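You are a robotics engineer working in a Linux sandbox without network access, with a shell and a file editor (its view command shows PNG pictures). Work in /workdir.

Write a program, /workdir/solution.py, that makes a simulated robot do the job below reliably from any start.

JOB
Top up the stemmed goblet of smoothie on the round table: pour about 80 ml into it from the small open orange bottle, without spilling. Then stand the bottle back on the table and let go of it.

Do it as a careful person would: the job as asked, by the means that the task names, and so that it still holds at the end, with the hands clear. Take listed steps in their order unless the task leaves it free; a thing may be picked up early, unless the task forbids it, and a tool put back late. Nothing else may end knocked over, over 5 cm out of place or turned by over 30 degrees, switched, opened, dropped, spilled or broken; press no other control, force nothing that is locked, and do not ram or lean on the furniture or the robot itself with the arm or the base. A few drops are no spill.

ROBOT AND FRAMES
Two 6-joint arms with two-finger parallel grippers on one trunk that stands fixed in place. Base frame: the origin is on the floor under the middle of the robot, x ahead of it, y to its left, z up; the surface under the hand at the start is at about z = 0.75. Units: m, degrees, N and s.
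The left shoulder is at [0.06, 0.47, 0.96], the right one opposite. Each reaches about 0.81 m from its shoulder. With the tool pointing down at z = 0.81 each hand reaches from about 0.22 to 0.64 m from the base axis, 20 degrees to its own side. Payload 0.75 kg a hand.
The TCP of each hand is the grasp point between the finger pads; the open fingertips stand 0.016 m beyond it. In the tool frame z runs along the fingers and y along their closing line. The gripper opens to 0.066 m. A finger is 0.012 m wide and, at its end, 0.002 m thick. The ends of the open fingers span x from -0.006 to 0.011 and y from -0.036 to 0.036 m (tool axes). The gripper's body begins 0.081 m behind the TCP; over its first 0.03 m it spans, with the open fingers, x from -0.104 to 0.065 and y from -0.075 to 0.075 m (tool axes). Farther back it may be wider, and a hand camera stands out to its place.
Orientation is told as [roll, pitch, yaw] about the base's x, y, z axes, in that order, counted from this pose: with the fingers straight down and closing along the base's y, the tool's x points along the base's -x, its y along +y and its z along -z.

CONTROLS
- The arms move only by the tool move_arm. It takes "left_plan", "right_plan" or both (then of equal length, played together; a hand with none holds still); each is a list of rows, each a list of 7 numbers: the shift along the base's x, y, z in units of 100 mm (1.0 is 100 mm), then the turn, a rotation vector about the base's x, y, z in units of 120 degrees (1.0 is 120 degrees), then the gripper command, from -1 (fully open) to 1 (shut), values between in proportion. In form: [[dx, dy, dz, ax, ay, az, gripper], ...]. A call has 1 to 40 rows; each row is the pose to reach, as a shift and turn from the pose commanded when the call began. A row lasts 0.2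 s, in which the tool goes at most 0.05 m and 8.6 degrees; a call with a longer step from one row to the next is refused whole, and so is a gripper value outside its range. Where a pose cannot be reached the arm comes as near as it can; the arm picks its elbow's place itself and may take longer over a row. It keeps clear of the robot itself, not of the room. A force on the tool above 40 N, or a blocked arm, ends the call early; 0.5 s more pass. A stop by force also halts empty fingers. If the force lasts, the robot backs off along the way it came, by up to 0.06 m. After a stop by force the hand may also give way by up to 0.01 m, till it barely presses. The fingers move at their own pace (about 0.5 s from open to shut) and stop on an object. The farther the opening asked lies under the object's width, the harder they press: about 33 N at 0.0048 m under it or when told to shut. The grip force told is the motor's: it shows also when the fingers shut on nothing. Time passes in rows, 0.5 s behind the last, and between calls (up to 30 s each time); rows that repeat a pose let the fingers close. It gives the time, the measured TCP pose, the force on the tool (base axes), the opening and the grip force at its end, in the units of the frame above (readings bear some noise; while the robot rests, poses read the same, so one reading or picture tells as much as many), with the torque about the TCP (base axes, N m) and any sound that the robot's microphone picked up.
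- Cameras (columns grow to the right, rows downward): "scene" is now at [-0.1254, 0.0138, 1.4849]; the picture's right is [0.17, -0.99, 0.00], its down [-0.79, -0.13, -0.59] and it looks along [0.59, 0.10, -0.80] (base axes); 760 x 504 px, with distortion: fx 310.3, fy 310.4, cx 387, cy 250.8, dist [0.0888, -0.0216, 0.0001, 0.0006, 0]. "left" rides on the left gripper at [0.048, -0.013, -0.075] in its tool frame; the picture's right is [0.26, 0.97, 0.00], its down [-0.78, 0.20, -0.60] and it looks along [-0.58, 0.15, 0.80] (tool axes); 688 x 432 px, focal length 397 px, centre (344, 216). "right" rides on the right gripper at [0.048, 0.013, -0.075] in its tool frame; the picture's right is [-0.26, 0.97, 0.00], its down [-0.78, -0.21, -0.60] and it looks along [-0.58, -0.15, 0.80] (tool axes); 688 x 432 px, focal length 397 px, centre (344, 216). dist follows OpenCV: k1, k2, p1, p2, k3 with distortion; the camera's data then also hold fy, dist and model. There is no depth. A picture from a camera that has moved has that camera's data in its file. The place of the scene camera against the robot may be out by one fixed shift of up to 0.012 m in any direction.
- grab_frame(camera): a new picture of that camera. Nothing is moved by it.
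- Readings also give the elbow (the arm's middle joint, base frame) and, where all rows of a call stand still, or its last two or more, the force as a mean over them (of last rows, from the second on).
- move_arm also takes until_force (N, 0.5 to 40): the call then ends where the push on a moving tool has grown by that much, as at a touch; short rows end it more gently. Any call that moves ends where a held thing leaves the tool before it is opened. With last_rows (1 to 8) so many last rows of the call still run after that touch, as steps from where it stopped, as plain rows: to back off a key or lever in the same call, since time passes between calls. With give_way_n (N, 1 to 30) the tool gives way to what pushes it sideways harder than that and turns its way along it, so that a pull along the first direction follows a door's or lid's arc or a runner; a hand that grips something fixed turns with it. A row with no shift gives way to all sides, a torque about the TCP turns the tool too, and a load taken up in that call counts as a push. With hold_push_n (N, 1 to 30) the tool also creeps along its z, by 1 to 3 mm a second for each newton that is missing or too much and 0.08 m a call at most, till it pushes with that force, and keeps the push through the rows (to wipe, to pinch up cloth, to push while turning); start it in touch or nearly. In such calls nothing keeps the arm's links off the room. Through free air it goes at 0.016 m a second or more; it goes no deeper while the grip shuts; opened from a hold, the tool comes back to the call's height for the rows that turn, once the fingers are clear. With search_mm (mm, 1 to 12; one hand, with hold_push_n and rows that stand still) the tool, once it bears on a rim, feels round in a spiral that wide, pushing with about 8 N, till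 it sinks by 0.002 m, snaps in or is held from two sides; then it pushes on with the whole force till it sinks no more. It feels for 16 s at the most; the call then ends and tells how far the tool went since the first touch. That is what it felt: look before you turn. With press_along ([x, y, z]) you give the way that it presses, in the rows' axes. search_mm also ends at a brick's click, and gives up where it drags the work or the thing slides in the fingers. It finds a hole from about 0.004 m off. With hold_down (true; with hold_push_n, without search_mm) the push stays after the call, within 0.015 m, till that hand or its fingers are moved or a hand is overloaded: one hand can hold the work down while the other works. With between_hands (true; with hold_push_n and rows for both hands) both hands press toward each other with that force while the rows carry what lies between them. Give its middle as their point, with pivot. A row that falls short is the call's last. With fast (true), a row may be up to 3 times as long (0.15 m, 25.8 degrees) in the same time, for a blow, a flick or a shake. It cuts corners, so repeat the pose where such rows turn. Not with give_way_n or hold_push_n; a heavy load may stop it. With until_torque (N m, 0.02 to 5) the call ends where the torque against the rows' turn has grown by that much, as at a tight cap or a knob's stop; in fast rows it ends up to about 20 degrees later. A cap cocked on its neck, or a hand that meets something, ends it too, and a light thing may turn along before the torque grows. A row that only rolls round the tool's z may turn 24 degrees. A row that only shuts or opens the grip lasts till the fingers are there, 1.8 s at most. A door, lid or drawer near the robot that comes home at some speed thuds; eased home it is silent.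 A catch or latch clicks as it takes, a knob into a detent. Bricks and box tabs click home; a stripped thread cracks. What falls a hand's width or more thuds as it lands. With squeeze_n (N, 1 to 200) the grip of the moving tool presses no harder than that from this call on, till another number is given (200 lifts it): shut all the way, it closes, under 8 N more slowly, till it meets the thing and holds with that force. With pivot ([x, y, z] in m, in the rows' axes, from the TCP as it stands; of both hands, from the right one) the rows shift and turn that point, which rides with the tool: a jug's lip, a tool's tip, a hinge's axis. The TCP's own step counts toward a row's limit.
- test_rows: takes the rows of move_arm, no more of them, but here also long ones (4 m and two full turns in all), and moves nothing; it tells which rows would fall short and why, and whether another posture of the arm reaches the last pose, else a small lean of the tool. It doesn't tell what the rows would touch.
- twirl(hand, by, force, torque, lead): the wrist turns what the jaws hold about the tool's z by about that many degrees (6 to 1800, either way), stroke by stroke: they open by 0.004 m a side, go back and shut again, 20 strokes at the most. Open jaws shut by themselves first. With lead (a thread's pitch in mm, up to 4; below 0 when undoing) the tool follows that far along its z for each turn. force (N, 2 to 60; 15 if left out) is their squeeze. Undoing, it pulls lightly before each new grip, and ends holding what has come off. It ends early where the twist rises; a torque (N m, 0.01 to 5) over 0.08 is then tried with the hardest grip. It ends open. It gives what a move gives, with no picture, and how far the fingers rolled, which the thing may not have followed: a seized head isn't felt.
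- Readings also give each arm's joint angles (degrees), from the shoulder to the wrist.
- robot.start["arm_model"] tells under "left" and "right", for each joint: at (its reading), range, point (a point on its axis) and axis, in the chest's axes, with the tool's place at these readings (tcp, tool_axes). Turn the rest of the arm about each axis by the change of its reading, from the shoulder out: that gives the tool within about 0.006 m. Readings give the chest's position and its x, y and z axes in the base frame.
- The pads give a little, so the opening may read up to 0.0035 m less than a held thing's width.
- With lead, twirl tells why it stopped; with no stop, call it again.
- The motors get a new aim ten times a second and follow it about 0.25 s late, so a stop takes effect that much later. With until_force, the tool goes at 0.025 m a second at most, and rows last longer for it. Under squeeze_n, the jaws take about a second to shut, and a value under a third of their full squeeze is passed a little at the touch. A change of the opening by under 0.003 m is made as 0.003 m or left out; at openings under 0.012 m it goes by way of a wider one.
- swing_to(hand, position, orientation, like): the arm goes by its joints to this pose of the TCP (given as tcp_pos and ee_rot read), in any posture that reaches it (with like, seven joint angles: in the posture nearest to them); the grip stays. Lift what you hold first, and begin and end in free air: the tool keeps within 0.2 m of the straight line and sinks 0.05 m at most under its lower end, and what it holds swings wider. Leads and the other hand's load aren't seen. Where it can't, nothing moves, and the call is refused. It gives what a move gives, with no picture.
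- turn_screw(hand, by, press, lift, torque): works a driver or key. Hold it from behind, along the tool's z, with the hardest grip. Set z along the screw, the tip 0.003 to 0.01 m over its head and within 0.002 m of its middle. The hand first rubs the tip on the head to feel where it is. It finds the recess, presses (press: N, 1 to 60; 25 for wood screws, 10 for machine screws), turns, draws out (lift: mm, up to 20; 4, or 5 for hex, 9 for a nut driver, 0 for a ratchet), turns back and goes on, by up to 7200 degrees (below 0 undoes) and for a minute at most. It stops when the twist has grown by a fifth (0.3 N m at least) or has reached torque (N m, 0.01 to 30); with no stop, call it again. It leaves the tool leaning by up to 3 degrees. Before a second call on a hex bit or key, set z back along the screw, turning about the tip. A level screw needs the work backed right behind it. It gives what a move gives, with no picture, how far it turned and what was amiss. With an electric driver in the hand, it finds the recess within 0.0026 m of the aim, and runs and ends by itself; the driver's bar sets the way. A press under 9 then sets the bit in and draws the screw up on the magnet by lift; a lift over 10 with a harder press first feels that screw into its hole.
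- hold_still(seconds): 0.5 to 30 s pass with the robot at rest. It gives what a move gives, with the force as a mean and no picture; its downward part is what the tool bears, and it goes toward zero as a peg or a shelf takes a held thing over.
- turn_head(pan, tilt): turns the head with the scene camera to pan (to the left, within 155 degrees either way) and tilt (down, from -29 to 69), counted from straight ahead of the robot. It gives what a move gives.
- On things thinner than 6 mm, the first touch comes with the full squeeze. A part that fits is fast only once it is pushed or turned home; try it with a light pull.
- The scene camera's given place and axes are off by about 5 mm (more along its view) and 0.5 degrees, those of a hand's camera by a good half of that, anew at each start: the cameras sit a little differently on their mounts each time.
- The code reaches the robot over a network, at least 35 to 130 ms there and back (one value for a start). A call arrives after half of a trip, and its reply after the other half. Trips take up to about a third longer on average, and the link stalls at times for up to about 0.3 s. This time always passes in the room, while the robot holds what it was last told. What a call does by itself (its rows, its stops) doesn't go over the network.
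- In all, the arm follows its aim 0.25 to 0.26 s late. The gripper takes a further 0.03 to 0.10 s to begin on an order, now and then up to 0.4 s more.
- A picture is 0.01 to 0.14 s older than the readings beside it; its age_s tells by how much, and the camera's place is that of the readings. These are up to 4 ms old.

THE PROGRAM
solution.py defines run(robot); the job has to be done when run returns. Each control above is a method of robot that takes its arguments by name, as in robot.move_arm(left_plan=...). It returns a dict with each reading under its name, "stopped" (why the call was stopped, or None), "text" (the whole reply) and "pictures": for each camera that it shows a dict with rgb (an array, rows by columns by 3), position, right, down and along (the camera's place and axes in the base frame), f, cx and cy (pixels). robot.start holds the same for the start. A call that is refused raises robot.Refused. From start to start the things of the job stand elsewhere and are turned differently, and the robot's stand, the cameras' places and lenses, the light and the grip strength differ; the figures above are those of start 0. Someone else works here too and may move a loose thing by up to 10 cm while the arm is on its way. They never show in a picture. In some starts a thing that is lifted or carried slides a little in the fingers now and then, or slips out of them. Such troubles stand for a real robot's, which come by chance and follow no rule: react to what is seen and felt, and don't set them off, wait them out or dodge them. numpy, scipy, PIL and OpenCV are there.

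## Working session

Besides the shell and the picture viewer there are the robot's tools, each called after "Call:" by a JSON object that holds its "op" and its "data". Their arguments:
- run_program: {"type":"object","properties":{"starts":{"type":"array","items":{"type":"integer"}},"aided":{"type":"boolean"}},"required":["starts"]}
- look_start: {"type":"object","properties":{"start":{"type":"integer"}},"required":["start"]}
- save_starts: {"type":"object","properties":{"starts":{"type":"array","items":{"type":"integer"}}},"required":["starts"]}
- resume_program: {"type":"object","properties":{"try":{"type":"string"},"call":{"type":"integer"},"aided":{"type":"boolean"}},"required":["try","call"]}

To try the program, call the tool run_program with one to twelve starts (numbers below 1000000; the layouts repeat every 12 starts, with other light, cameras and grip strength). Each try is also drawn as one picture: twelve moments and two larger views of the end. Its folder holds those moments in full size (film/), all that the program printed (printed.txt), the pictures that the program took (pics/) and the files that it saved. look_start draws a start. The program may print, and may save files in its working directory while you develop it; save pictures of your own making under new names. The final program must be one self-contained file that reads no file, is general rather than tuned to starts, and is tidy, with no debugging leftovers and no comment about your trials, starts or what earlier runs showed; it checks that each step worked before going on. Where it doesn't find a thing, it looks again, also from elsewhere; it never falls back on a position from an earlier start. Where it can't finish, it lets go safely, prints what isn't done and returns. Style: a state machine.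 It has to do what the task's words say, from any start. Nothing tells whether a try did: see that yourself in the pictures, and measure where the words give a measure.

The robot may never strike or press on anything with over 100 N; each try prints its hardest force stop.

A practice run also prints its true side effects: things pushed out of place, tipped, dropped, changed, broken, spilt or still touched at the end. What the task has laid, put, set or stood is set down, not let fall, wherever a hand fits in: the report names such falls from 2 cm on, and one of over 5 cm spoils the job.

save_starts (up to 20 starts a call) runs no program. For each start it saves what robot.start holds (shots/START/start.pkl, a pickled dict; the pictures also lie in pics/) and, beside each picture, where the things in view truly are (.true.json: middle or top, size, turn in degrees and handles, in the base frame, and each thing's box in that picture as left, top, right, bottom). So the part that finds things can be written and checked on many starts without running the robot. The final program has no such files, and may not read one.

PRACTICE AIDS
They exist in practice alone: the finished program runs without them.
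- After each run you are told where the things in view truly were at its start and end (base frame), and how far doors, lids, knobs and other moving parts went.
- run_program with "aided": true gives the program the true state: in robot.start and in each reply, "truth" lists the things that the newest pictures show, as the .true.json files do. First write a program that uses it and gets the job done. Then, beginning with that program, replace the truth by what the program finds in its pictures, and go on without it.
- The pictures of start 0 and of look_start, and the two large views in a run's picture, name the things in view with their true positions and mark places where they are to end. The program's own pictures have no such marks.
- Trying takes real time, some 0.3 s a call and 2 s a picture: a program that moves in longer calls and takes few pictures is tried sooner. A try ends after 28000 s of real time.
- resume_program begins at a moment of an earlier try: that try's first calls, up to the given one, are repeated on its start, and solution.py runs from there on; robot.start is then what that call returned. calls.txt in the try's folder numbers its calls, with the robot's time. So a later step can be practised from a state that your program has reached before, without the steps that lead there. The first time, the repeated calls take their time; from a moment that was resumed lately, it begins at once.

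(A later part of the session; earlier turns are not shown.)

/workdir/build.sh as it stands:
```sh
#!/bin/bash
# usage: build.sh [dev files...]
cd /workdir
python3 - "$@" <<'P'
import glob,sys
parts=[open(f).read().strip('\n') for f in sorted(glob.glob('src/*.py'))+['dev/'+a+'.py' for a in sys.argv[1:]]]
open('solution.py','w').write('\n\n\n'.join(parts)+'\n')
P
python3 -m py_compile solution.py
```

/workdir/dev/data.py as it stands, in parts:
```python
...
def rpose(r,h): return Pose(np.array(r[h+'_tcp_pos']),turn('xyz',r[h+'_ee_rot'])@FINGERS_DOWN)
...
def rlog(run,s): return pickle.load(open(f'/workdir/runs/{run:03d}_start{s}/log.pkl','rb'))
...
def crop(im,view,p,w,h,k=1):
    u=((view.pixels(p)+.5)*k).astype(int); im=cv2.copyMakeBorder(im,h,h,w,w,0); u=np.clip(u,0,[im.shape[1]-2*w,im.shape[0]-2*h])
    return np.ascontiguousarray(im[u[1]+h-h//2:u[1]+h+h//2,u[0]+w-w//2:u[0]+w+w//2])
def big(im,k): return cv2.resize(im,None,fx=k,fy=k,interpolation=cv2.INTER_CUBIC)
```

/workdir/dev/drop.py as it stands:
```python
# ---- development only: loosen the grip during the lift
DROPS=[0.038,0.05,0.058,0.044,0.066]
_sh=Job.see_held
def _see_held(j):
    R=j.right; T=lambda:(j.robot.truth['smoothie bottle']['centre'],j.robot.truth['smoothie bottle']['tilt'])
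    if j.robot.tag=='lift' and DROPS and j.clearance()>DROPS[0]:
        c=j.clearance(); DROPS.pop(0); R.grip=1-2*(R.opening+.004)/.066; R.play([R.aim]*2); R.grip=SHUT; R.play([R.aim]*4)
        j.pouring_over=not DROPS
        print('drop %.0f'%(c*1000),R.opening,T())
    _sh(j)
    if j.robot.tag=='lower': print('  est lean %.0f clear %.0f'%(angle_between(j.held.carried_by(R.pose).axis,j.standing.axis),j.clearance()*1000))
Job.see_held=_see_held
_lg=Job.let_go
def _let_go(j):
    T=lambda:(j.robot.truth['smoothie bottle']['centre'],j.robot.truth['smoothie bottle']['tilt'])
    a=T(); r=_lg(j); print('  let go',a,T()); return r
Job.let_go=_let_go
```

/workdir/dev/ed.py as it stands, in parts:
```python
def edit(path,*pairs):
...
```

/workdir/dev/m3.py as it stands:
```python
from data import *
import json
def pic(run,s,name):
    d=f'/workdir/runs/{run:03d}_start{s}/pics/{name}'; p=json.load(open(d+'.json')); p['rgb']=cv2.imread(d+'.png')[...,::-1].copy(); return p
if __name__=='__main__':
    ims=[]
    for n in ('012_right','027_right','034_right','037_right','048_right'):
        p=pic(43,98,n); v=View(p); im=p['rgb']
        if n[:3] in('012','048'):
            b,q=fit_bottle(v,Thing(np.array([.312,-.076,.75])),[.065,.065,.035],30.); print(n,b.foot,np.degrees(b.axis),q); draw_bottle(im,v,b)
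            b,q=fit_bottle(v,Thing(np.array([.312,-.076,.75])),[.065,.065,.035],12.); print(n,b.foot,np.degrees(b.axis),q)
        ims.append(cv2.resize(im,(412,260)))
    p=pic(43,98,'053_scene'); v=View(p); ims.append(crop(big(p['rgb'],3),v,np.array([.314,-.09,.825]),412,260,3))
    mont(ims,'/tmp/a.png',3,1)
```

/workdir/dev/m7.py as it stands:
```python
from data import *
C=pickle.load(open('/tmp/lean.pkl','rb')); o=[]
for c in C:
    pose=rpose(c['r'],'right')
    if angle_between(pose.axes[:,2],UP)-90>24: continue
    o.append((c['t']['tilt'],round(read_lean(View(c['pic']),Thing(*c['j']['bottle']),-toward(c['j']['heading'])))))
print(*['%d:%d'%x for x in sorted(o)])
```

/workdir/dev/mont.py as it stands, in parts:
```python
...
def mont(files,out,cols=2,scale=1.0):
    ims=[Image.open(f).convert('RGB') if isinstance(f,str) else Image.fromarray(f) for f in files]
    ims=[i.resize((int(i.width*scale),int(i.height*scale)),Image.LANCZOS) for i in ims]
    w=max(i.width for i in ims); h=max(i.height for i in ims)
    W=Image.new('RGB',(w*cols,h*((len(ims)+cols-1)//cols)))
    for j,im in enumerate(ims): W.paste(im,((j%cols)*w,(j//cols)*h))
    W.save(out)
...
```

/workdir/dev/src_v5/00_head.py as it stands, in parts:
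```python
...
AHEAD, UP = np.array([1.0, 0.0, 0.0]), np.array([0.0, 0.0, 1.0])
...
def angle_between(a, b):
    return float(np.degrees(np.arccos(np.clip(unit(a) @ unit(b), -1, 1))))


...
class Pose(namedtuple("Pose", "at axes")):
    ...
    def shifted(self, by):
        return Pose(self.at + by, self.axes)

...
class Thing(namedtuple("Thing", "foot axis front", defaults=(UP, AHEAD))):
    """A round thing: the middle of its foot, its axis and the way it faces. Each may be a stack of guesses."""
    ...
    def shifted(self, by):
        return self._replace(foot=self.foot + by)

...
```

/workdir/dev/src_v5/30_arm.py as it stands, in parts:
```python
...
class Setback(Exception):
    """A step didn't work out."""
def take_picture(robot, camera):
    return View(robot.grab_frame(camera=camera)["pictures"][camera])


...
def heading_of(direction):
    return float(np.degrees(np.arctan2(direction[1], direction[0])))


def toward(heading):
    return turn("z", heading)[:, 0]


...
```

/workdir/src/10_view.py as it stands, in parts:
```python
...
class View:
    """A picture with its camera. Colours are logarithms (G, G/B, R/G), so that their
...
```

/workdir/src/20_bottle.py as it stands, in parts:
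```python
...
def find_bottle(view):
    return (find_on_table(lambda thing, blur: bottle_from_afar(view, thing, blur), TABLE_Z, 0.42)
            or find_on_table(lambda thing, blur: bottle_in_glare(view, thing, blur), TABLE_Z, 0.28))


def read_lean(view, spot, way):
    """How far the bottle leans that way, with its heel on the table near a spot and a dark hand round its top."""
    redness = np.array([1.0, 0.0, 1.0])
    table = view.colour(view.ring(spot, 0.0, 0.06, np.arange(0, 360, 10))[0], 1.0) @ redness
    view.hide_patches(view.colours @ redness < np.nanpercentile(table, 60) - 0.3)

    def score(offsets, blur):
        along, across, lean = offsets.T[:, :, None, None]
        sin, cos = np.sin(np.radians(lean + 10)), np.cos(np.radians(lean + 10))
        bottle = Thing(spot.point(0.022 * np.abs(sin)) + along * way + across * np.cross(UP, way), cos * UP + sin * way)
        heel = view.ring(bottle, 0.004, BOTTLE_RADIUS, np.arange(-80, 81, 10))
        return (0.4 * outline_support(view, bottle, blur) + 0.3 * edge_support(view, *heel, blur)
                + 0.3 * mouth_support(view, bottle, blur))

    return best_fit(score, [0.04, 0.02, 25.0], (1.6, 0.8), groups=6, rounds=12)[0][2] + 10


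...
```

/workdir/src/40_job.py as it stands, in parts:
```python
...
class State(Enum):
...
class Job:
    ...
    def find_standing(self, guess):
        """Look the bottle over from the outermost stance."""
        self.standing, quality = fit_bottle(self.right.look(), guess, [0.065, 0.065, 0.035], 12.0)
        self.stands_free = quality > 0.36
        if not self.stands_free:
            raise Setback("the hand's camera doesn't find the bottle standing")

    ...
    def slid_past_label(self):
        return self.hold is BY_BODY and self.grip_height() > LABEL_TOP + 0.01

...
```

```bash
cd /workdir; ls runs | tail -3; tail -16 solution.py; sed -n '/def straighten/,/def back_off/p' src/40_job.py
```

```text
045_start98
045_start99
046_start98


# ---- development only: resume with the bottle caught by its neck
_rl=read_lean
def read_lean(*a):
    r=_rl(*a); print('lean',round(r),J[0].robot.truth['smoothie bottle']['tilt'],J[0].robot.truth['smoothie bottle']['centre'],J[0].right.opening,J[0].right.grip_force,J[0].right.pose.at*1000); return r
J=[]
def _prepare(j):
    J.append(j); R=j.right; R.grip=SHUT; j.left.aim=j.left.pose
    j.heading=heading_of(R.pose.axes[:,2]); j.standing=Thing(flat(R.pose.at)+.75*UP); j.bottle=Thing(np.array(SPOT[R.pose.at[0]>.36]))
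    j.goblet=find_goblet(take_picture(j.robot,'scene'),.09); j.grasp_opening=.05
    j.held=j.standing.shifted((R.pose.at[2]-.808)*UP).seen_from(R.pose); j.pouring_over=True
    Job.prepare=lambda j:State.END
    return State.LOWER
SPOT={False:[.308,-.076,.75],True:[.408,-.032,.75]}
Job.prepare=_prepare
    def straighten(self):
        """A bottle caught high up may lean into the hand: hold it loosely, and bring its neck over its foot."""
        self.standing = self.standing.shifted(flat(self.right.pose.at - self.standing.point(self.grip_height())))
        if not self.slid_past_label():
            return State.LET_GO
        for _ in range(4):
            if read_lean(take_picture(self.robot, "scene"), self.bottle, -toward(self.heading)) < 12:
                return State.LET_GO
            self.right.shut(3.0)
            self.right.settle(self.right.pose.shifted(0.022 * toward(self.heading)), within=0.006)
        raise Setback("the bottle still leans")

    def let_go(self):
        self.held = None
        self.right.open()
        return State.BACK_OFF

    def back_off(self):
```

Call:
{"op": "resume_program", "data": {"try": "035_start45", "call": 103, "aided": true}}

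```text
start 45: the program ran to its end; ended at 193 s after 23 calls; force stops 1, the hardest at 40 N; side effects: none; picture: runs/047_start45/film.png
truly, at the start (base frame, m): smoothie bottle middle [0.412, -0.03, 0.824], turned 164.0 degrees; goblet middle [0.604, -0.041, 0.837], turned 12.0 degrees; lid middle [0.38, 0.18, 0.757], turned -90.0 degrees
truly, at the end (base frame, m): smoothie bottle middle [0.445, -0.008, 0.824], turned 152.0 degrees; goblet middle [0.604, -0.041, 0.837], turned 12.0 degrees; placemat middle [0.751, 0.421, 0.752], its own corners [[0.515, 0.589, 0.753], [0.509, 0.273, 0.755], [0.972, 0.262, 0.756], [0.978, 0.577, 0.751]], 100% lying open; lid middle [0.38, 0.18, 0.757], turned -90.0 degrees
!!  move_arm stopped in row 1 (right hand): the force on the tool passed its limit at 40 N (the readings are from after the stop); the commanded pose is now the measured one []
SET_DOWN: the right arm didn't get there: stopped in row 1 (right hand): the force on the tool passed its limit at 40 N (the readings are from after the stop); the commanded pose is now the measured one
lean 21 29 [0.417, -0.033, 0.825] 0.0272 22.5 [440.  -39.8 882.7]
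lean 21 18 [0.428, -0.022, 0.827] 0.0288 2.7 [455.7 -24.1 886.8]
lean 35 7 [0.437, -0.01, 0.826] 0.0291 3.7 [469.   -5.3 886.9]
lean -13 5 [0.447, 0.001, 0.825] 0.0294 4.4 [484.7  11.8 885.6]
Poured about 0 ml.
Not done: the goblet should have got 80 ml.
```

```bash
cd /workdir/dev; cat > /tmp/e.py <<'E'
from ed import edit
edit('/workdir/src/40_job.py',
('''        """A bottle caught high up may lean into the hand: hold it loosely, and bring its neck over its foot."""
''','''        """A bottle caught high up may lean into the hand: hold it loosely, and push its neck over its foot.
        Two pushes undo the most that it can lean there."""
'''),
("""        if not self.slid_past_label():
            return State.LET_GO
        for _ in range(4):
            if read_lean(take_picture(self.robot, "scene"), self.bottle, -toward(self.heading)) < 12:
                return State.LET_GO
""","""        for _ in range(2 if self.slid_past_label() else 0):
            if read_lean(take_picture(self.robot, "scene"), self.bottle, -toward(self.heading)) < 12:
                break
"""),
("""        raise Setback("the bottle still leans")
""","""        return State.LET_GO
"""),
("""        self.stands_free = quality > 0.36
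""","""        self.stands_free = quality > 0.36 and angle_between(self.standing.axis, UP) < 16
"""))
E
PYTHONPATH=. python3 /tmp/e.py; cat >> drop.py <<'E'
_rl=read_lean
def read_lean(*a):
    r=_rl(*a); print('  lean',round(r)); return r
E
sed -i "/est lean/d" drop.py; sed -i 's/^DROPS=.*/DROPS=[0.058,0.066,0.05]/' drop.py
cat > m8.py <<'E'
from data import *
import re
o=[]
for d in sorted(glob.glob('/workdir/runs/04[0-2]_start*')+glob.glob('/workdir/runs/035_start*')):
    run,s=map(int,re.findall(r'(\d+)_start(\d+)',d)[0])
    for e in rlog(run,s):
        if e['tag'] in('reach','back_off') and 'track_bottle' in e['notes']:
            b,q=e['notes']['track_bottle'][:2]; o.append((round(angle_between(b[1],UP),1),round(q,2),run,s,e['tag']))
print(len(o),sorted(o)[-10:])
E
python3 m8.py; cd ..; ./build.sh spy trace drop
```

```text
118 [(6.1, 0.52, 40, 49, 'reach'), (6.2, 0.55, 35, 37, 'reach'), (6.3, 0.54, 41, 61, 'back_off'), (6.9, 0.19, 35, 45, 'reach'), (7.2, 0.18, 35, 45, 'reach'), (7.9, 0.19, 35, 45, 'reach'), (12.6, 0.16, 35, 45, 'reach'), (14.2, 0.18, 35, 45, 'reach'), (14.4, 0.17, 35, 45, 'reach'), (15.4, 0.17, 35, 45, 'reach')]
```

Call:
{"op": "run_program", "data": {"starts": [98,45,66,61], "aided": true}}

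```text
start 98: the program ran to its end; ended at 245 s after 185 calls; force stops 0; side effects: none; picture: runs/048_start98/film.png
truly, at the start (base frame, m): smoothie bottle middle [0.312, -0.076, 0.824], turned -94.0 degrees; goblet middle [0.526, -0.167, 0.837], turned 176.0 degrees
truly, at the end (base frame, m): smoothie bottle middle [0.326, -0.06, 0.824], turned -98.0 degrees; goblet middle [0.526, -0.167, 0.837], turned 176.0 degrees; placemat middle [0.651, 0.42, 0.752], its own corners [[0.415, 0.589, 0.753], [0.409, 0.273, 0.755], [0.872, 0.261, 0.756], [0.878, 0.577, 0.751]], 100% lying open
drop 61 0.0296 ([0.315, -0.075, 0.824], 0)
LIFT: the bottle slides in the fingers
  lean -2
  let go ([0.316, -0.072, 0.825], 2) ([0.315, -0.074, 0.824], 0)
LIFT: the bottle isn't in the hand
  let go ([0.316, -0.072, 0.826], 6) ([0.317, -0.063, 0.824], 0)
drop 72 0.0287 ([0.323, -0.061, 0.824], 0)
LIFT: the bottle slides in the fingers
  lean -3
  let go ([0.323, -0.06, 0.824], 1) ([0.323, -0.061, 0.824], 0)
drop 55 0.0342 ([0.326, -0.06, 0.824], 0)
LIFT: the bottle slides in the fingers
  lean -2
  let go ([0.326, -0.059, 0.824], 1) ([0.326, -0.06, 0.824], 0)
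Poured about 0 ml.
Not done: the goblet should have got 80 ml.

start 45: the program ran to its end; ended at 333 s after 249 calls; force stops 0; side effects: none; picture: runs/048_start45/film.png
truly, at the start (base frame, m): smoothie bottle middle [0.412, -0.03, 0.824], turned 164.0 degrees; goblet middle [0.604, -0.041, 0.837], turned 12.0 degrees; lid middle [0.38, 0.18, 0.757], turned -90.0 degrees
truly, at the end (base frame, m): smoothie bottle middle [0.422, -0.019, 0.824], turned 177.0 degrees; goblet middle [0.604, -0.041, 0.837], turned 12.0 degrees; placemat middle [0.751, 0.421, 0.752], its own corners [[0.515, 0.589, 0.753], [0.509, 0.273, 0.755], [0.972, 0.262, 0.756], [0.978, 0.577, 0.751]], 100% lying open; lid middle [0.38, 0.18, 0.757], turned -90.0 degrees
drop 59 0.0304 ([0.413, -0.03, 0.824], 0)
LIFT: the bottle slides in the fingers
  lean 6
  let go ([0.414, -0.028, 0.824], 1) ([0.413, -0.03, 0.824], 0)
LIFT: the bottle slides in the fingers
  let go ([0.416, -0.024, 0.824], 1) ([0.418, -0.024, 0.824], 0)
drop 70 0.031 ([0.42, -0.022, 0.824], 1)
LIFT: the bottle slides in the fingers
  lean 5
  let go ([0.422, -0.021, 0.824], 1) ([0.421, -0.022, 0.824], 0)
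LIFT: the bottle isn't in the hand
  let go ([0.423, -0.016, 0.825], 3) ([0.42, -0.019, 0.824], 0)
drop 53 0.0378 ([0.422, -0.02, 0.824], 1)
LIFT: the bottle slides in the fingers
  lean -2
  let go ([0.423, -0.018, 0.824], 1) ([0.422, -0.019, 0.824], 0)
Poured about 0 ml.
Not done: the goblet should have got 80 ml.

start 66: the program ran to its end; ended at 265 s after 200 calls; force stops 0; side effects: something was spilt; picture: runs/048_start66/film.png
truly, at the start (base frame, m): smoothie bottle middle [0.384, 0.001, 0.824], turned 26.0 degrees; goblet middle [0.667, -0.091, 0.837], turned 66.0 degrees; lid middle [0.38, 0.23, 0.757], turned -90.0 degrees
truly, at the end (base frame, m): smoothie bottle middle [0.383, -0.009, 0.824], turned 50.0 degrees; goblet middle [0.667, -0.091, 0.837], turned 66.0 degrees; lid middle [0.38, 0.23, 0.757], turned -90.0 degrees; placemat middle [0.751, 0.471, 0.752], its own corners [[0.515, 0.639, 0.753], [0.509, 0.323, 0.755], [0.972, 0.312, 0.756], [0.978, 0.627, 0.751]], 100% lying open
drop 66 0.0299 ([0.382, 0.003, 0.824], 0)
LIFT: the bottle slides in the fingers
  lean 6
  let go ([0.383, 0.003, 0.824], 0) ([0.382, 0.003, 0.824], 0)
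drop 72 0.0256 ([0.375, -0.013, 0.824], 1)
LIFT: the bottle slides in the fingers
  lean 5
  let go ([0.376, -0.012, 0.824], 1) ([0.376, -0.012, 0.824], 0)
LIFT: the bottle isn't in the hand
  let go ([0.378, -0.008, 0.824], 2) ([0.38, -0.007, 0.824], 0)
drop 50 0.0436 ([0.381, -0.008, 0.824], 0)
LIFT: the bottle slides in the fingers
  lean -2
  let go ([0.383, -0.007, 0.825], 2) ([0.383, -0.009, 0.824], 0)
Poured about 0 ml.
Not done: the goblet should have got 80 ml.

start 61: the program ran to its end; ended at 200 s after 149 calls; force stops 0; side effects: none; picture: runs/048_start61/film.png
truly, at the start (base frame, m): smoothie bottle middle [0.346, 0.039, 0.824], turned 55.0 degrees; goblet middle [0.655, -0.119, 0.837], turned 84.0 degrees; lid middle [0.38, 0.23, 0.757], turned -90.0 degrees
truly, at the end (base frame, m): smoothie bottle middle [0.332, 0.045, 0.824], turned 54.0 degrees; goblet middle [0.655, -0.119, 0.837], turned 84.0 degrees; lid middle [0.38, 0.23, 0.757], turned -90.0 degrees; placemat middle [0.751, 0.47, 0.752], its own corners [[0.515, 0.639, 0.753], [0.509, 0.323, 0.755], [0.972, 0.311, 0.756], [0.978, 0.627, 0.751]], 100% lying open
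drop 60 0.0393 ([0.342, 0.04, 0.824], 0)
LIFT: the bottle slides in the fingers
  lean 1
  let go ([0.343, 0.042, 0.824], 2) ([0.342, 0.04, 0.824], 0)
!! lift move_arm None [('heard', 'thud')]
drop 74 0.0297 ([0.338, 0.043, 0.824], 1)
LIFT: the bottle slides in the fingers
  lean 2
  let go ([0.338, 0.044, 0.824], 1) ([0.336, 0.043, 0.824], 0)
drop 50 0.0442 ([0.332, 0.045, 0.824], 0)
LIFT: the bottle slides in the fingers
  lean 2
  let go ([0.333, 0.046, 0.824], 1) ([0.332, 0.045, 0.824], 0)
Poured about 0 ml.
Not done: the goblet should have got 80 ml.
```

```bash
cd /workdir; ./build.sh; python3 dev/lint.py; rm -rf dev/src_v6; cp -r src dev/src_v6; tail -4 solution.py; grep -ciE "development|pickle|truth" solution.py; md5sum solution.py
```

```text
unused def __init__
unused def __init__
unused def __init__


def run(robot):
    Job(robot).run()
0
ab257e02edb4d29854f22e60d3e9d91d  solution.py
```

Call:
{"op": "run_program", "data": {"starts": [108,109,110,111,112,113,114,115,116,117,118,119]}}

```text
start 108: the program ran to its end; ended at 373 s after 215 calls; force stops 0; side effects: bottle mango tipped; spilled 120 ml or g; spilled 40 ml, which were soaked up; something was spilt; picture: runs/049_start108/film.png
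truly, at the start (base frame, m): smoothie bottle middle [0.277, 0.074, 0.824], turned 114.0 degrees; goblet middle [0.457, -0.046, 0.838], turned 37.0 degrees; lid middle [0.28, 0.28, 0.757], turned -90.0 degrees
truly, at the end (base frame, m): smoothie bottle middle [0.298, 0.093, 0.777], turned -176.0 degrees; goblet middle [0.457, -0.046, 0.838], turned 37.0 degrees; placemat middle [0.651, 0.521, 0.752], its own corners [[0.415, 0.689, 0.753], [0.409, 0.373, 0.754], [0.872, 0.362, 0.756], [0.878, 0.677, 0.751]], 100% lying open; lid middle [0.28, 0.291, 0.757], turned -88.0 degrees
LIFT: the right arm didn't get there: stopped in row 1 (right hand): the held thing left the tool; the commanded pose is now the measured one
BACK_OFF: the hand's camera doesn't find the bottle standing
SURVEY: the bottle and the goblet aren't both seen standing
SURVEY: the bottle and the goblet aren't both seen standing
SURVEY: the bottle and the goblet aren't both seen standing
SURVEY: the bottle and the goblet aren't both seen standing
SURVEY: the bottle and the goblet aren't both seen standing
SURVEY: the bottle and the goblet aren't both seen standing
SURVEY: the bottle and the goblet aren't both seen standing
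SURVEY: the bottle and the goblet aren't both seen standing
Poured about 0 ml.
Not done: the goblet should have got 80 ml.
Not done: the bottle wasn't seen standing free on the table.

start 109: the program ran to its end; ended at 198 s after 178 calls; force stops 0; side effects: none; picture: runs/049_start109/film.png
truly, at the start (base frame, m): smoothie bottle middle [0.346, 0.039, 0.824], turned 55.0 degrees; goblet middle [0.655, -0.119, 0.837], turned 84.0 degrees; lid middle [0.38, 0.23, 0.757], turned -90.0 degrees
truly, at the end (base frame, m): smoothie bottle middle [0.343, 0.042, 0.824], turned 62.0 degrees; goblet middle [0.655, -0.119, 0.837], turned 84.0 degrees; lid middle [0.38, 0.23, 0.757], turned -90.0 degrees; placemat middle [0.751, 0.47, 0.752], its own corners [[0.515, 0.639, 0.753], [0.509, 0.323, 0.755], [0.972, 0.311, 0.756], [0.978, 0.627, 0.751]], 100% lying open
Poured about 79 ml.

start 110: the program ran to its end; ended at 208 s after 188 calls; force stops 0; side effects: none; picture: runs/049_start110/film.png
truly, at the start (base frame, m): smoothie bottle middle [0.312, -0.076, 0.824], turned -94.0 degrees; goblet middle [0.526, -0.167, 0.837], turned 176.0 degrees
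truly, at the end (base frame, m): smoothie bottle middle [0.318, -0.072, 0.824], turned -95.0 degrees; goblet middle [0.526, -0.167, 0.837], turned 176.0 degrees; placemat middle [0.651, 0.421, 0.752], its own corners [[0.415, 0.589, 0.753], [0.409, 0.273, 0.755], [0.872, 0.262, 0.756], [0.878, 0.577, 0.751]], 100% lying open
Poured about 79 ml.

start 111: the program ran to its end; ended at 224 s after 202 calls; force stops 0; side effects: none; picture: runs/049_start111/film.png
truly, at the start (base frame, m): smoothie bottle middle [0.351, -0.075, 0.824], turned 43.0 degrees; goblet middle [0.654, -0.142, 0.837], turned 84.0 degrees; lid middle [0.28, 0.18, 0.757], turned -90.0 degrees
truly, at the end (base frame, m): smoothie bottle middle [0.354, -0.068, 0.824], turned 48.0 degrees; goblet middle [0.654, -0.142, 0.837], turned 84.0 degrees; placemat middle [0.651, 0.421, 0.752], its own corners [[0.415, 0.589, 0.753], [0.409, 0.273, 0.755], [0.872, 0.262, 0.756], [0.878, 0.577, 0.751]], 100% lying open; lid middle [0.28, 0.18, 0.757], turned -90.0 degrees
Poured about 86 ml.

start 112: the program ran to its end; ended at 219 s after 198 calls; force stops 0; side effects: none; picture: runs/049_start112/film.png
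truly, at the start (base frame, m): smoothie bottle middle [0.345, 0.03, 0.824], turned -98.0 degrees; goblet middle [0.687, -0.172, 0.837], turned -106.0 degrees; lid middle [0.33, 0.18, 0.757], turned -90.0 degrees
truly, at the end (base frame, m): smoothie bottle middle [0.35, 0.036, 0.824], turned -101.0 degrees; goblet middle [0.687, -0.172, 0.837], turned -106.0 degrees; placemat middle [0.701, 0.421, 0.752], its own corners [[0.465, 0.589, 0.753], [0.459, 0.273, 0.755], [0.922, 0.262, 0.756], [0.928, 0.577, 0.751]], 100% lying open; lid middle [0.33, 0.18, 0.757], turned -90.0 degrees
Poured about 81 ml.

start 113: the program ran to its end; ended at 206 s after 174 calls; force stops 0; side effects: none; picture: runs/049_start113/film.png
truly, at the start (base frame, m): smoothie bottle middle [0.261, -0.064, 0.824], turned -139.0 degrees; goblet middle [0.516, -0.091, 0.837], turned 155.0 degrees
truly, at the end (base frame, m): smoothie bottle middle [0.26, -0.063, 0.824], turned -130.0 degrees; goblet middle [0.516, -0.091, 0.837], turned 155.0 degrees; placemat middle [0.651, 0.421, 0.752], its own corners [[0.415, 0.589, 0.753], [0.409, 0.273, 0.755], [0.872, 0.262, 0.756], [0.878, 0.577, 0.751]], 100% lying open
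Poured about 80 ml.

start 114: the program ran to its end; ended at 264 s after 212 calls; force stops 0; side effects: none; picture: runs/049_start114/film.png
truly, at the start (base frame, m): smoothie bottle middle [0.384, 0.001, 0.824], turned 26.0 degrees; goblet middle [0.667, -0.091, 0.837], turned 66.0 degrees; lid middle [0.38, 0.23, 0.757], turned -90.0 degrees
truly, at the end (base frame, m): smoothie bottle middle [0.381, 0.001, 0.824], turned 33.0 degrees; goblet middle [0.667, -0.091, 0.837], turned 66.0 degrees; lid middle [0.38, 0.23, 0.757], turned -90.0 degrees; placemat middle [0.751, 0.47, 0.752], its own corners [[0.515, 0.639, 0.753], [0.509, 0.323, 0.755], [0.972, 0.311, 0.756], [0.978, 0.627, 0.751]], 100% lying open
LIFT: the bottle isn't in the hand
Poured about 81 ml.

start 115: the program ran to its end; ended at 215 s after 192 calls; force stops 0; side effects: none; picture: runs/049_start115/film.png
truly, at the start (base frame, m): smoothie bottle middle [0.326, -0.051, 0.824], turned -112.0 degrees; goblet middle [0.566, 0.024, 0.838], turned 36.0 degrees; lid middle [0.28, 0.23, 0.757], turned -90.0 degrees
truly, at the end (base frame, m): smoothie bottle middle [0.332, -0.045, 0.824], turned -110.0 degrees; goblet middle [0.566, 0.024, 0.838], turned 36.0 degrees; placemat middle [0.651, 0.47, 0.752], its own corners [[0.415, 0.639, 0.753], [0.409, 0.323, 0.755], [0.872, 0.311, 0.756], [0.878, 0.627, 0.751]], 100% lying open; lid middle [0.28, 0.23, 0.757], turned -90.0 degrees
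Poured about 82 ml.

start 116: the program ran to its end; ended at 279 s after 238 calls; force stops 0; side effects: none; picture: runs/049_start116/film.png
truly, at the start (base frame, m): smoothie bottle middle [0.217, 0.135, 0.824], turned -8.0 degrees; goblet middle [0.591, 0.029, 0.837], turned -74.0 degrees; lid middle [0.28, 0.28, 0.757], turned -90.0 degrees
truly, at the end (base frame, m): smoothie bottle middle [0.27, 0.168, 0.824], turned -13.0 degrees; goblet middle [0.591, 0.029, 0.837], turned -74.0 degrees; placemat middle [0.651, 0.52, 0.752], its own corners [[0.415, 0.689, 0.753], [0.409, 0.373, 0.755], [0.872, 0.361, 0.756], [0.878, 0.677, 0.751]], 100% lying open; lid middle [0.28, 0.28, 0.757], turned -90.0 degrees
Poured about 82 ml.

start 117: the program ran to its end; ended at 194 s after 176 calls; force stops 0; side effects: none; picture: runs/049_start117/film.png
truly, at the start (base frame, m): smoothie bottle middle [0.412, -0.03, 0.824], turned 164.0 degrees; goblet middle [0.604, -0.041, 0.837], turned 12.0 degrees; lid middle [0.38, 0.18, 0.757], turned -90.0 degrees
truly, at the end (base frame, m): smoothie bottle middle [0.419, -0.029, 0.824], turned 165.0 degrees; goblet middle [0.604, -0.041, 0.837], turned 12.0 degrees; placemat middle [0.751, 0.421, 0.752], its own corners [[0.515, 0.589, 0.753], [0.509, 0.273, 0.755], [0.972, 0.262, 0.756], [0.978, 0.577, 0.751]], 100% lying open; lid middle [0.38, 0.18, 0.757], turned -90.0 degrees
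Poured about 73 ml.

start 118: the program ran to its end; ended at 206 s after 194 calls; force stops 0; side effects: none; picture: runs/049_start118/film.png
truly, at the start (base frame, m): smoothie bottle middle [0.406, 0.0, 0.824], turned -131.0 degrees; goblet middle [0.569, 0.04, 0.838], turned -142.0 degrees; lid middle [0.38, 0.28, 0.757], turned -90.0 degrees
truly, at the end (base frame, m): smoothie bottle middle [0.406, 0.001, 0.824], turned -129.0 degrees; goblet middle [0.569, 0.04, 0.838], turned -142.0 degrees; lid middle [0.38, 0.28, 0.757], turned -90.0 degrees; placemat middle [0.751, 0.521, 0.752], its own corners [[0.515, 0.689, 0.753], [0.509, 0.373, 0.755], [0.972, 0.362, 0.756], [0.978, 0.677, 0.751]], 100% lying open
Poured about 76 ml.

start 119: the program ran to its end; ended at 199 s after 185 calls; force stops 0; side effects: none; picture: runs/049_start119/film.png
truly, at the start (base frame, m): smoothie bottle middle [0.328, -0.039, 0.824], turned -19.0 degrees; goblet middle [0.491, -0.102, 0.837], turned -152.0 degrees; lid middle [0.28, 0.23, 0.757], turned -90.0 degrees
truly, at the end (base frame, m): smoothie bottle middle [0.329, -0.032, 0.824], turned -19.0 degrees; goblet middle [0.491, -0.102, 0.837], turned -152.0 degrees; placemat middle [0.651, 0.47, 0.752], its own corners [[0.415, 0.639, 0.753], [0.409, 0.323, 0.755], [0.872, 0.311, 0.756], [0.878, 0.627, 0.751]], 100% lying open; lid middle [0.28, 0.23, 0.757], turned -90.0 degrees
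Poured about 85 ml.
```

```bash
cd /workdir/dev; sed -n 20,56p ../runs/049_start108/calls.txt | awk '{printf "%s:%s:%s ",$1,$2,substr($4,1,4)}END{print ""}'; ls ../runs/049_start108/pics | grep png | head -26 | tr '\n' ' '; cat > m9.py <<'E'
from m3 import *
import os
names=lambda run,s,cam:sorted(f[:-4] for f in os.listdir(f'/workdir/runs/{run:03d}_start{s}/pics') if f.endswith(cam+'.png'))
R=names(49,108,'right'); P=[pic(49,108,n) for n in R]
print([(n[:3],round(p['position'][2]*1000)) for n,p in zip(R,P)][:22])
S=names(49,108,'scene'); k=max(i for i,n in enumerate(R) if n<S[4])
ims=[cv2.resize(p['rgb'],(320,200)) for p in P[k-2:k+1]]
p=pic(49,108,S[4]); ims.append(crop(big(p['rgb'],2),View(p),np.array([.3,.1,.78]),320,200,2))
for s in (117,111):
    L=names(49,s,'left')
    for n in (L[3],L[-1]): ims.append(cv2.resize(pic(49,s,n)['rgb'],(320,200)))
mont(ims,'/tmp/a.png',4,1)
E
python3 m9.py
```

```text
20:32.4:move 21:33.3:move 22:34.3:move 23:34.3:grab 24:36.4:move 25:36.5:grab 26:39.4:move 27:39.4:grab 28:41.1:move 29:41.9:move 30:41.9:grab 31:43.8:move 32:43.8:grab 33:45.5:move 34:45.6:grab 35:47.3:move 36:47.4:grab 37:49.0:move 38:49.1:grab 39:50.7:move 40:50.7:grab 41:52.4:move 42:52.5:grab 43:54.1:move 44:54.2:grab 45:57.2:move 46:58.2:hold 47:58.3:grab 48:60.4:move 49:61.2:move 50:61.9:move 51:62.7:move 52:62.7:grab 53:65.2:move 54:66.5:move 55:68.1:move 56:70.0:move 
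000_left.png 000_right.png 000_scene.png 005_right.png 007_scene.png 010_scene.png 012_scene.png 013_right.png 018_right.png 023_right.png 027_right.png 030_right.png 032_right.png 036_right.png 038_right.png 040_right.png 043_right.png 045_right.png 047_right.png 050_right.png 052_right.png 056_right.png 061_scene.png 067_right.png 072_scene.png 074_scene.png [('000', 1201), ('005', 1040), ('013', 830), ('018', 802), ('023', 796), ('027', 786), ('030', 783), ('032', 783), ('036', 794), ('038', 803), ('040', 810), ('043', 818), ('045', 827), ('047', 834), ('050', 842), ('052', 849), ('056', 861), ('067', 845), ('094', 1049), ('117', 1047), ('139', 1046), ('162', 1046)]
```

View /tmp/a.png

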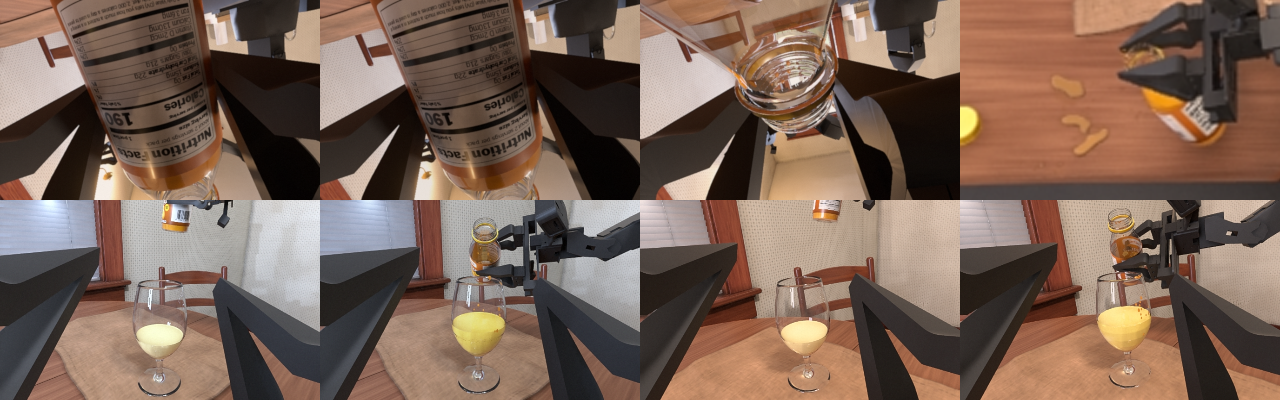

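```bash
cd /workdir/dev; cat > /tmp/e.py <<'E'
from ed import edit
edit('/workdir/src/20_bottle.py',
("np.sin(np.radians(lean + 10)), np.cos(np.radians(lean + 10))","np.sin(np.radians(lean)), np.cos(np.radians(lean))"),
("[0.04, 0.02, 25.0], (1.6, 0.8), groups=6, rounds=12)[0][2] + 10","[0.055, 0.02, 35.0], (1.6, 0.8), groups=10, rounds=12)[0][2]"))
edit('/workdir/src/40_job.py',
('''may lean into the hand: hold it loosely, and push its neck over its foot.
        Two pushes undo the most that it can lean there."""''','''may lean between the fingers: hold it loosely, and bring its neck over its foot.
        Two steps undo the most that it can lean there."""'''),
("""            if read_lean(take_picture(self.robot, "scene"), self.bottle, -toward(self.heading)) < 12:
""","""            lean = read_lean(take_picture(self.robot, "scene"), self.bottle, -toward(self.heading))
            if abs(lean) < 12:
"""),
("shifted(0.022 * toward(self.heading))","shifted(0.022 * np.sign(lean) * toward(self.heading))"))
E
PYTHONPATH=. python3 /tmp/e.py; cat >> m7.py <<'E'
from m3 import pic
print('108:',read_lean(View(pic(49,108,'061_scene')),find_bottle(View(pic(49,108,'007_scene'))),-toward(88)))
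for run,s in [(48,98),(48,45),(48,66),(48,61)]:
    print(s,[round(read_lean(View(e['pic']),Thing(*e['notes']['job']['bottle']),-toward(e['notes']['job']['heading']))) for e in rlog(run,s) if e['tag']=='straighten'])
for run,s,spot in [(46,98,[.308,-.076,.75]),(47,45,[.408,-.032,.75])]:
    print(s,[round(read_lean(View(e['pic']),Thing(np.array(spot)),-toward(heading_of(rpose(e['r'],'right').axes[:,2])))) for e in rlog(run,s)[1:-2] if e['cam']=='scene'])
E
python3 m7.py; sed -i 's/j.bottle=Thing(np.array(SPOT\[R.pose.at\[0\]>.36\]))/j.bottle=Thing(np.array(min(SPOT,key=lambda p:np.linalg.norm(R.pose.at-p))))/; s/^SPOT=.*/SPOT=[[.308,-.076,.75],[.408,-.032,.75],[.273,.074,.75]]/' res.py; cd ..; ./build.sh spy res
```

```text
0:-2 0:0 0:0 0:0 0:0 0:0 0:1 0:1 0:1 1:-1 1:0 2:3 4:1 4:4 7:7 7:8 8:7 8:8 8:9 8:9 8:10 9:7 9:8 9:9 9:9 9:10 10:10 10:12 18:10 18:15 18:17 18:32 19:20 19:25 20:17 20:18 20:22 21:21 21:27 22:18 25:18 26:21 27:26 27:26 27:27 27:29 28:29 29:22 29:25 29:27 29:28 29:34 31:33
108: -22.880742523088472
98 [-2, -3, -2]
45 [6, 6, -2]
66 [6, 4, -2]
61 [1, 2, 2]
98 [26, 17, 3]
45 [23, 25, 35, -13]
```

Call:
{"op": "resume_program", "data": {"try": "049_start108", "call": 46, "aided": true}}

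```text
start 108: the program ran to its end; ended at 87 s after 20 calls; force stops 0; side effects: something was spilt; picture: runs/050_start108/film.png
truly, at the start (base frame, m): smoothie bottle middle [0.277, 0.074, 0.824], turned 114.0 degrees; goblet middle [0.457, -0.046, 0.838], turned 37.0 degrees; lid middle [0.28, 0.28, 0.757], turned -90.0 degrees
truly, at the end (base frame, m): smoothie bottle middle [0.276, 0.001, 0.824], turned 106.0 degrees; goblet middle [0.457, -0.046, 0.838], turned 37.0 degrees; placemat middle [0.651, 0.521, 0.752], its own corners [[0.415, 0.689, 0.753], [0.409, 0.373, 0.755], [0.872, 0.362, 0.756], [0.878, 0.677, 0.751]], 100% lying open; lid middle [0.28, 0.28, 0.757], turned -90.0 degrees
lean -19 27 [0.277, 0.042, 0.825] 0.0283 26.7 [268.5  81.8 886.1]
lean -11 20 [0.278, 0.031, 0.826] 0.0302 3.8 [269.9  61.1 882.8]
Poured about 0 ml.
Not done: the goblet should have got 80 ml.
```

```bash
cd /workdir; sed -i 's/if abs(lean) < 12:/if abs(lean) < 10:/' src/40_job.py; ./build.sh; python3 dev/lint.py; rm -rf dev/src_v6; cp -r src dev/src_v6; grep -ciE "development|pickle|truth" solution.py; md5sum solution.py
```

```text
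unused def __init__
unused def __init__
unused def __init__
0
170e69be70408b3795705a9dd7bfee71  solution.py
```

Call:
{"op": "run_program", "data": {"starts": [120,121,122,123,124,125,126,127,128,129,130,131]}}

```text
start 120: the program ran to its end; ended at 226 s after 188 calls; force stops 0; side effects: none; picture: runs/051_start120/film.png
truly, at the start (base frame, m): smoothie bottle middle [0.277, 0.074, 0.824], turned 114.0 degrees; goblet middle [0.457, -0.046, 0.838], turned 37.0 degrees; lid middle [0.28, 0.28, 0.757], turned -90.0 degrees
truly, at the end (base frame, m): smoothie bottle middle [0.28, 0.077, 0.824], turned 111.0 degrees; goblet middle [0.457, -0.046, 0.838], turned 37.0 degrees; placemat middle [0.651, 0.521, 0.752], its own corners [[0.415, 0.689, 0.753], [0.409, 0.373, 0.755], [0.872, 0.362, 0.756], [0.878, 0.677, 0.751]], 100% lying open; lid middle [0.28, 0.28, 0.757], turned -90.0 degrees
Poured about 84 ml.

start 121: the program ran to its end; ended at 211 s after 177 calls; force stops 0; side effects: none; picture: runs/051_start121/film.png
truly, at the start (base frame, m): smoothie bottle middle [0.346, 0.039, 0.824], turned 55.0 degrees; goblet middle [0.655, -0.119, 0.837], turned 84.0 degrees; lid middle [0.38, 0.23, 0.757], turned -90.0 degrees
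truly, at the end (base frame, m): smoothie bottle middle [0.347, 0.047, 0.824], turned 61.0 degrees; goblet middle [0.655, -0.119, 0.837], turned 84.0 degrees; lid middle [0.38, 0.23, 0.757], turned -90.0 degrees; placemat middle [0.751, 0.471, 0.752], its own corners [[0.515, 0.639, 0.753], [0.509, 0.323, 0.755], [0.972, 0.312, 0.756], [0.978, 0.627, 0.751]], 100% lying open
Poured about 82 ml.

start 122: the program ran to its end; ended at 218 s after 189 calls; force stops 0; side effects: none; picture: runs/051_start122/film.png
truly, at the start (base frame, m): smoothie bottle middle [0.312, -0.076, 0.824], turned -94.0 degrees; goblet middle [0.526, -0.167, 0.837], turned 176.0 degrees
truly, at the end (base frame, m): smoothie bottle middle [0.315, -0.073, 0.824], turned -94.0 degrees; goblet middle [0.526, -0.167, 0.837], turned 176.0 degrees; placemat middle [0.651, 0.42, 0.752], its own corners [[0.415, 0.589, 0.753], [0.409, 0.273, 0.755], [0.872, 0.261, 0.756], [0.878, 0.577, 0.751]], 100% lying open
Poured about 80 ml.

start 123: the program ran to its end; ended at 233 s after 198 calls; force stops 0; side effects: none; picture: runs/051_start123/film.png
truly, at the start (base frame, m): smoothie bottle middle [0.351, -0.075, 0.824], turned 43.0 degrees; goblet middle [0.654, -0.142, 0.837], turned 84.0 degrees; lid middle [0.28, 0.18, 0.757], turned -90.0 degrees
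truly, at the end (base frame, m): smoothie bottle middle [0.349, -0.071, 0.824], turned 27.0 degrees; goblet middle [0.654, -0.142, 0.837], turned 84.0 degrees; placemat middle [0.651, 0.42, 0.752], its own corners [[0.415, 0.589, 0.753], [0.409, 0.273, 0.755], [0.872, 0.261, 0.756], [0.878, 0.577, 0.751]], 100% lying open; lid middle [0.28, 0.18, 0.757], turned -90.0 degrees
Poured about 77 ml.

start 124: the program ran to its end; ended at 398 s after 290 calls; force stops 0; side effects: none; picture: runs/051_start124/film.png
truly, at the start (base frame, m): smoothie bottle middle [0.345, 0.03, 0.824], turned -98.0 degrees; goblet middle [0.687, -0.172, 0.837], turned -106.0 degrees; lid middle [0.33, 0.18, 0.757], turned -90.0 degrees
truly, at the end (base frame, m): smoothie bottle middle [0.352, 0.036, 0.824], turned -100.0 degrees; goblet middle [0.687, -0.172, 0.837], turned -106.0 degrees; placemat middle [0.701, 0.421, 0.752], its own corners [[0.465, 0.589, 0.753], [0.459, 0.273, 0.755], [0.922, 0.262, 0.756], [0.928, 0.577, 0.751]], 100% lying open; lid middle [0.33, 0.18, 0.757], turned -90.0 degrees
LINE_UP: the bottle's mouth isn't seen
LINE_UP: the bottle's mouth isn't seen
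Poured about 80 ml.

start 125: the program ran to its end; ended at 385 s after 297 calls; force stops 0; side effects: none; picture: runs/051_start125/film.png
truly, at the start (base frame, m): smoothie bottle middle [0.261, -0.064, 0.824], turned -139.0 degrees; goblet middle [0.516, -0.091, 0.837], turned 155.0 degrees
truly, at the end (base frame, m): smoothie bottle middle [0.279, -0.044, 0.824], turned -116.0 degrees; goblet middle [0.516, -0.091, 0.837], turned 155.0 degrees; placemat middle [0.651, 0.421, 0.752], its own corners [[0.415, 0.589, 0.753], [0.409, 0.273, 0.755], [0.872, 0.262, 0.756], [0.878, 0.577, 0.751]], 100% lying open
LIFT: the bottle slides in the fingers
LIFT: the bottle slides in the fingers
Poured about 81 ml.

start 126: the program ran to its end; ended at 223 s after 193 calls; force stops 0; side effects: none; picture: runs/051_start126/film.png
truly, at the start (base frame, m): smoothie bottle middle [0.384, 0.001, 0.824], turned 26.0 degrees; goblet middle [0.667, -0.091, 0.837], turned 66.0 degrees; lid middle [0.38, 0.23, 0.757], turned -90.0 degrees
truly, at the end (base frame, m): smoothie bottle middle [0.384, 0.003, 0.824], turned 32.0 degrees; goblet middle [0.667, -0.091, 0.837], turned 66.0 degrees; lid middle [0.38, 0.23, 0.757], turned -90.0 degrees; placemat middle [0.751, 0.47, 0.752], its own corners [[0.515, 0.639, 0.753], [0.509, 0.323, 0.755], [0.972, 0.311, 0.756], [0.978, 0.627, 0.751]], 100% lying open
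Poured about 81 ml.

start 127: the program ran to its end; ended at 213 s after 181 calls; force stops 0; side effects: none; picture: runs/051_start127/film.png
truly, at the start (base frame, m): smoothie bottle middle [0.326, -0.051, 0.824], turned -112.0 degrees; goblet middle [0.566, 0.025, 0.838], turned 37.0 degrees; lid middle [0.28, 0.23, 0.757], turned -90.0 degrees
truly, at the end (base frame, m): smoothie bottle middle [0.33, -0.048, 0.824], turned -112.0 degrees; goblet middle [0.566, 0.025, 0.838], turned 37.0 degrees; placemat middle [0.651, 0.471, 0.752], its own corners [[0.415, 0.639, 0.753], [0.409, 0.323, 0.755], [0.872, 0.312, 0.756], [0.878, 0.627, 0.751]], 100% lying open; lid middle [0.28, 0.23, 0.757], turned -90.0 degrees
Poured about 80 ml.

start 128: the program ran to its end; ended at 283 s after 236 calls; force stops 0; side effects: none; picture: runs/051_start128/film.png
truly, at the start (base frame, m): smoothie bottle middle [0.217, 0.135, 0.824], turned -8.0 degrees; goblet middle [0.591, 0.029, 0.837], turned -74.0 degrees; lid middle [0.28, 0.28, 0.757], turned -90.0 degrees
truly, at the end (base frame, m): smoothie bottle middle [0.275, 0.142, 0.824], turned -14.0 degrees; goblet middle [0.591, 0.029, 0.837], turned -74.0 degrees; placemat middle [0.651, 0.52, 0.752], its own corners [[0.415, 0.689, 0.753], [0.409, 0.373, 0.755], [0.872, 0.361, 0.756], [0.878, 0.677, 0.751]], 100% lying open; lid middle [0.28, 0.28, 0.757], turned -90.0 degrees
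Poured about 82 ml.

start 129: the program ran to its end; ended at 204 s after 173 calls; force stops 0; side effects: none; picture: runs/051_start129/film.png
truly, at the start (base frame, m): smoothie bottle middle [0.412, -0.03, 0.824], turned 164.0 degrees; goblet middle [0.604, -0.041, 0.837], turned 12.0 degrees; lid middle [0.38, 0.18, 0.757], turned -90.0 degrees
truly, at the end (base frame, m): smoothie bottle middle [0.413, -0.029, 0.824], turned 164.0 degrees; goblet middle [0.604, -0.041, 0.837], turned 12.0 degrees; placemat middle [0.751, 0.421, 0.752], its own corners [[0.515, 0.589, 0.753], [0.509, 0.273, 0.755], [0.972, 0.262, 0.756], [0.978, 0.577, 0.751]], 100% lying open; lid middle [0.38, 0.18, 0.757], turned -90.0 degrees
Poured about 85 ml.

start 130: the program ran to its end; ended at 217 s after 198 calls; force stops 0; side effects: none; picture: runs/051_start130/film.png
truly, at the start (base frame, m): smoothie bottle middle [0.406, 0.0, 0.824], turned -131.0 degrees; goblet middle [0.569, 0.04, 0.838], turned -142.0 degrees; lid middle [0.38, 0.28, 0.757], turned -90.0 degrees
truly, at the end (base frame, m): smoothie bottle middle [0.405, 0.005, 0.824], turned -144.0 degrees; goblet middle [0.569, 0.04, 0.838], turned -142.0 degrees; lid middle [0.38, 0.28, 0.757], turned -90.0 degrees; placemat middle [0.751, 0.52, 0.752], its own corners [[0.515, 0.689, 0.753], [0.509, 0.373, 0.755], [0.972, 0.361, 0.756], [0.978, 0.677, 0.751]], 100% lying open
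Poured about 80 ml.

start 131: the program ran to its end; ended at 216 s after 187 calls; force stops 0; side effects: none; picture: runs/051_start131/film.png
truly, at the start (base frame, m): smoothie bottle middle [0.328, -0.039, 0.824], turned -19.0 degrees; goblet middle [0.491, -0.102, 0.837], turned -152.0 degrees; lid middle [0.28, 0.23, 0.757], turned -90.0 degrees
truly, at the end (base frame, m): smoothie bottle middle [0.328, -0.035, 0.824], turned -15.0 degrees; goblet middle [0.491, -0.102, 0.837], turned -152.0 degrees; placemat middle [0.651, 0.47, 0.752], its own corners [[0.415, 0.639, 0.753], [0.409, 0.323, 0.755], [0.872, 0.311, 0.756], [0.878, 0.627, 0.751]], 100% lying open; lid middle [0.28, 0.23, 0.757], turned -90.0 degrees
Poured about 82 ml.
```

```bash
cd /workdir; md5sum solution.py runs/051_start131/solution.py; cd dev; cat > m10.py <<'E'
from m3 import *
import os
names=lambda run,s,cam:sorted(f[:-4] for f in os.listdir(f'/workdir/runs/{run:03d}_start{s}/pics') if f.endswith(cam+'.png'))
ims=[]
for s in range(120,132):
    L=names(51,s,'left'); p=pic(51,s,names(51,s,'scene')[-1])
    parts=[cv2.resize(pic(51,s,n)['rgb'][130:432,250:455],(136,200)) for n in (L[3],L[-1])]
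    parts.append(cv2.resize(crop(p['rgb'],View(p),np.array([.45,-.02,.85]),308,220,1),(280,200)))
    im=np.ascontiguousarray(np.hstack(parts)); cv2.putText(im,str(s),(3,18),0,.6,(255,0,0),2); ims.append(im)
mont(ims,'/tmp/end_states.png',3,1)
E
python3 m10.py
```

```text
170e69be70408b3795705a9dd7bfee71  solution.py
170e69be70408b3795705a9dd7bfee71  runs/051_start131/solution.py
```

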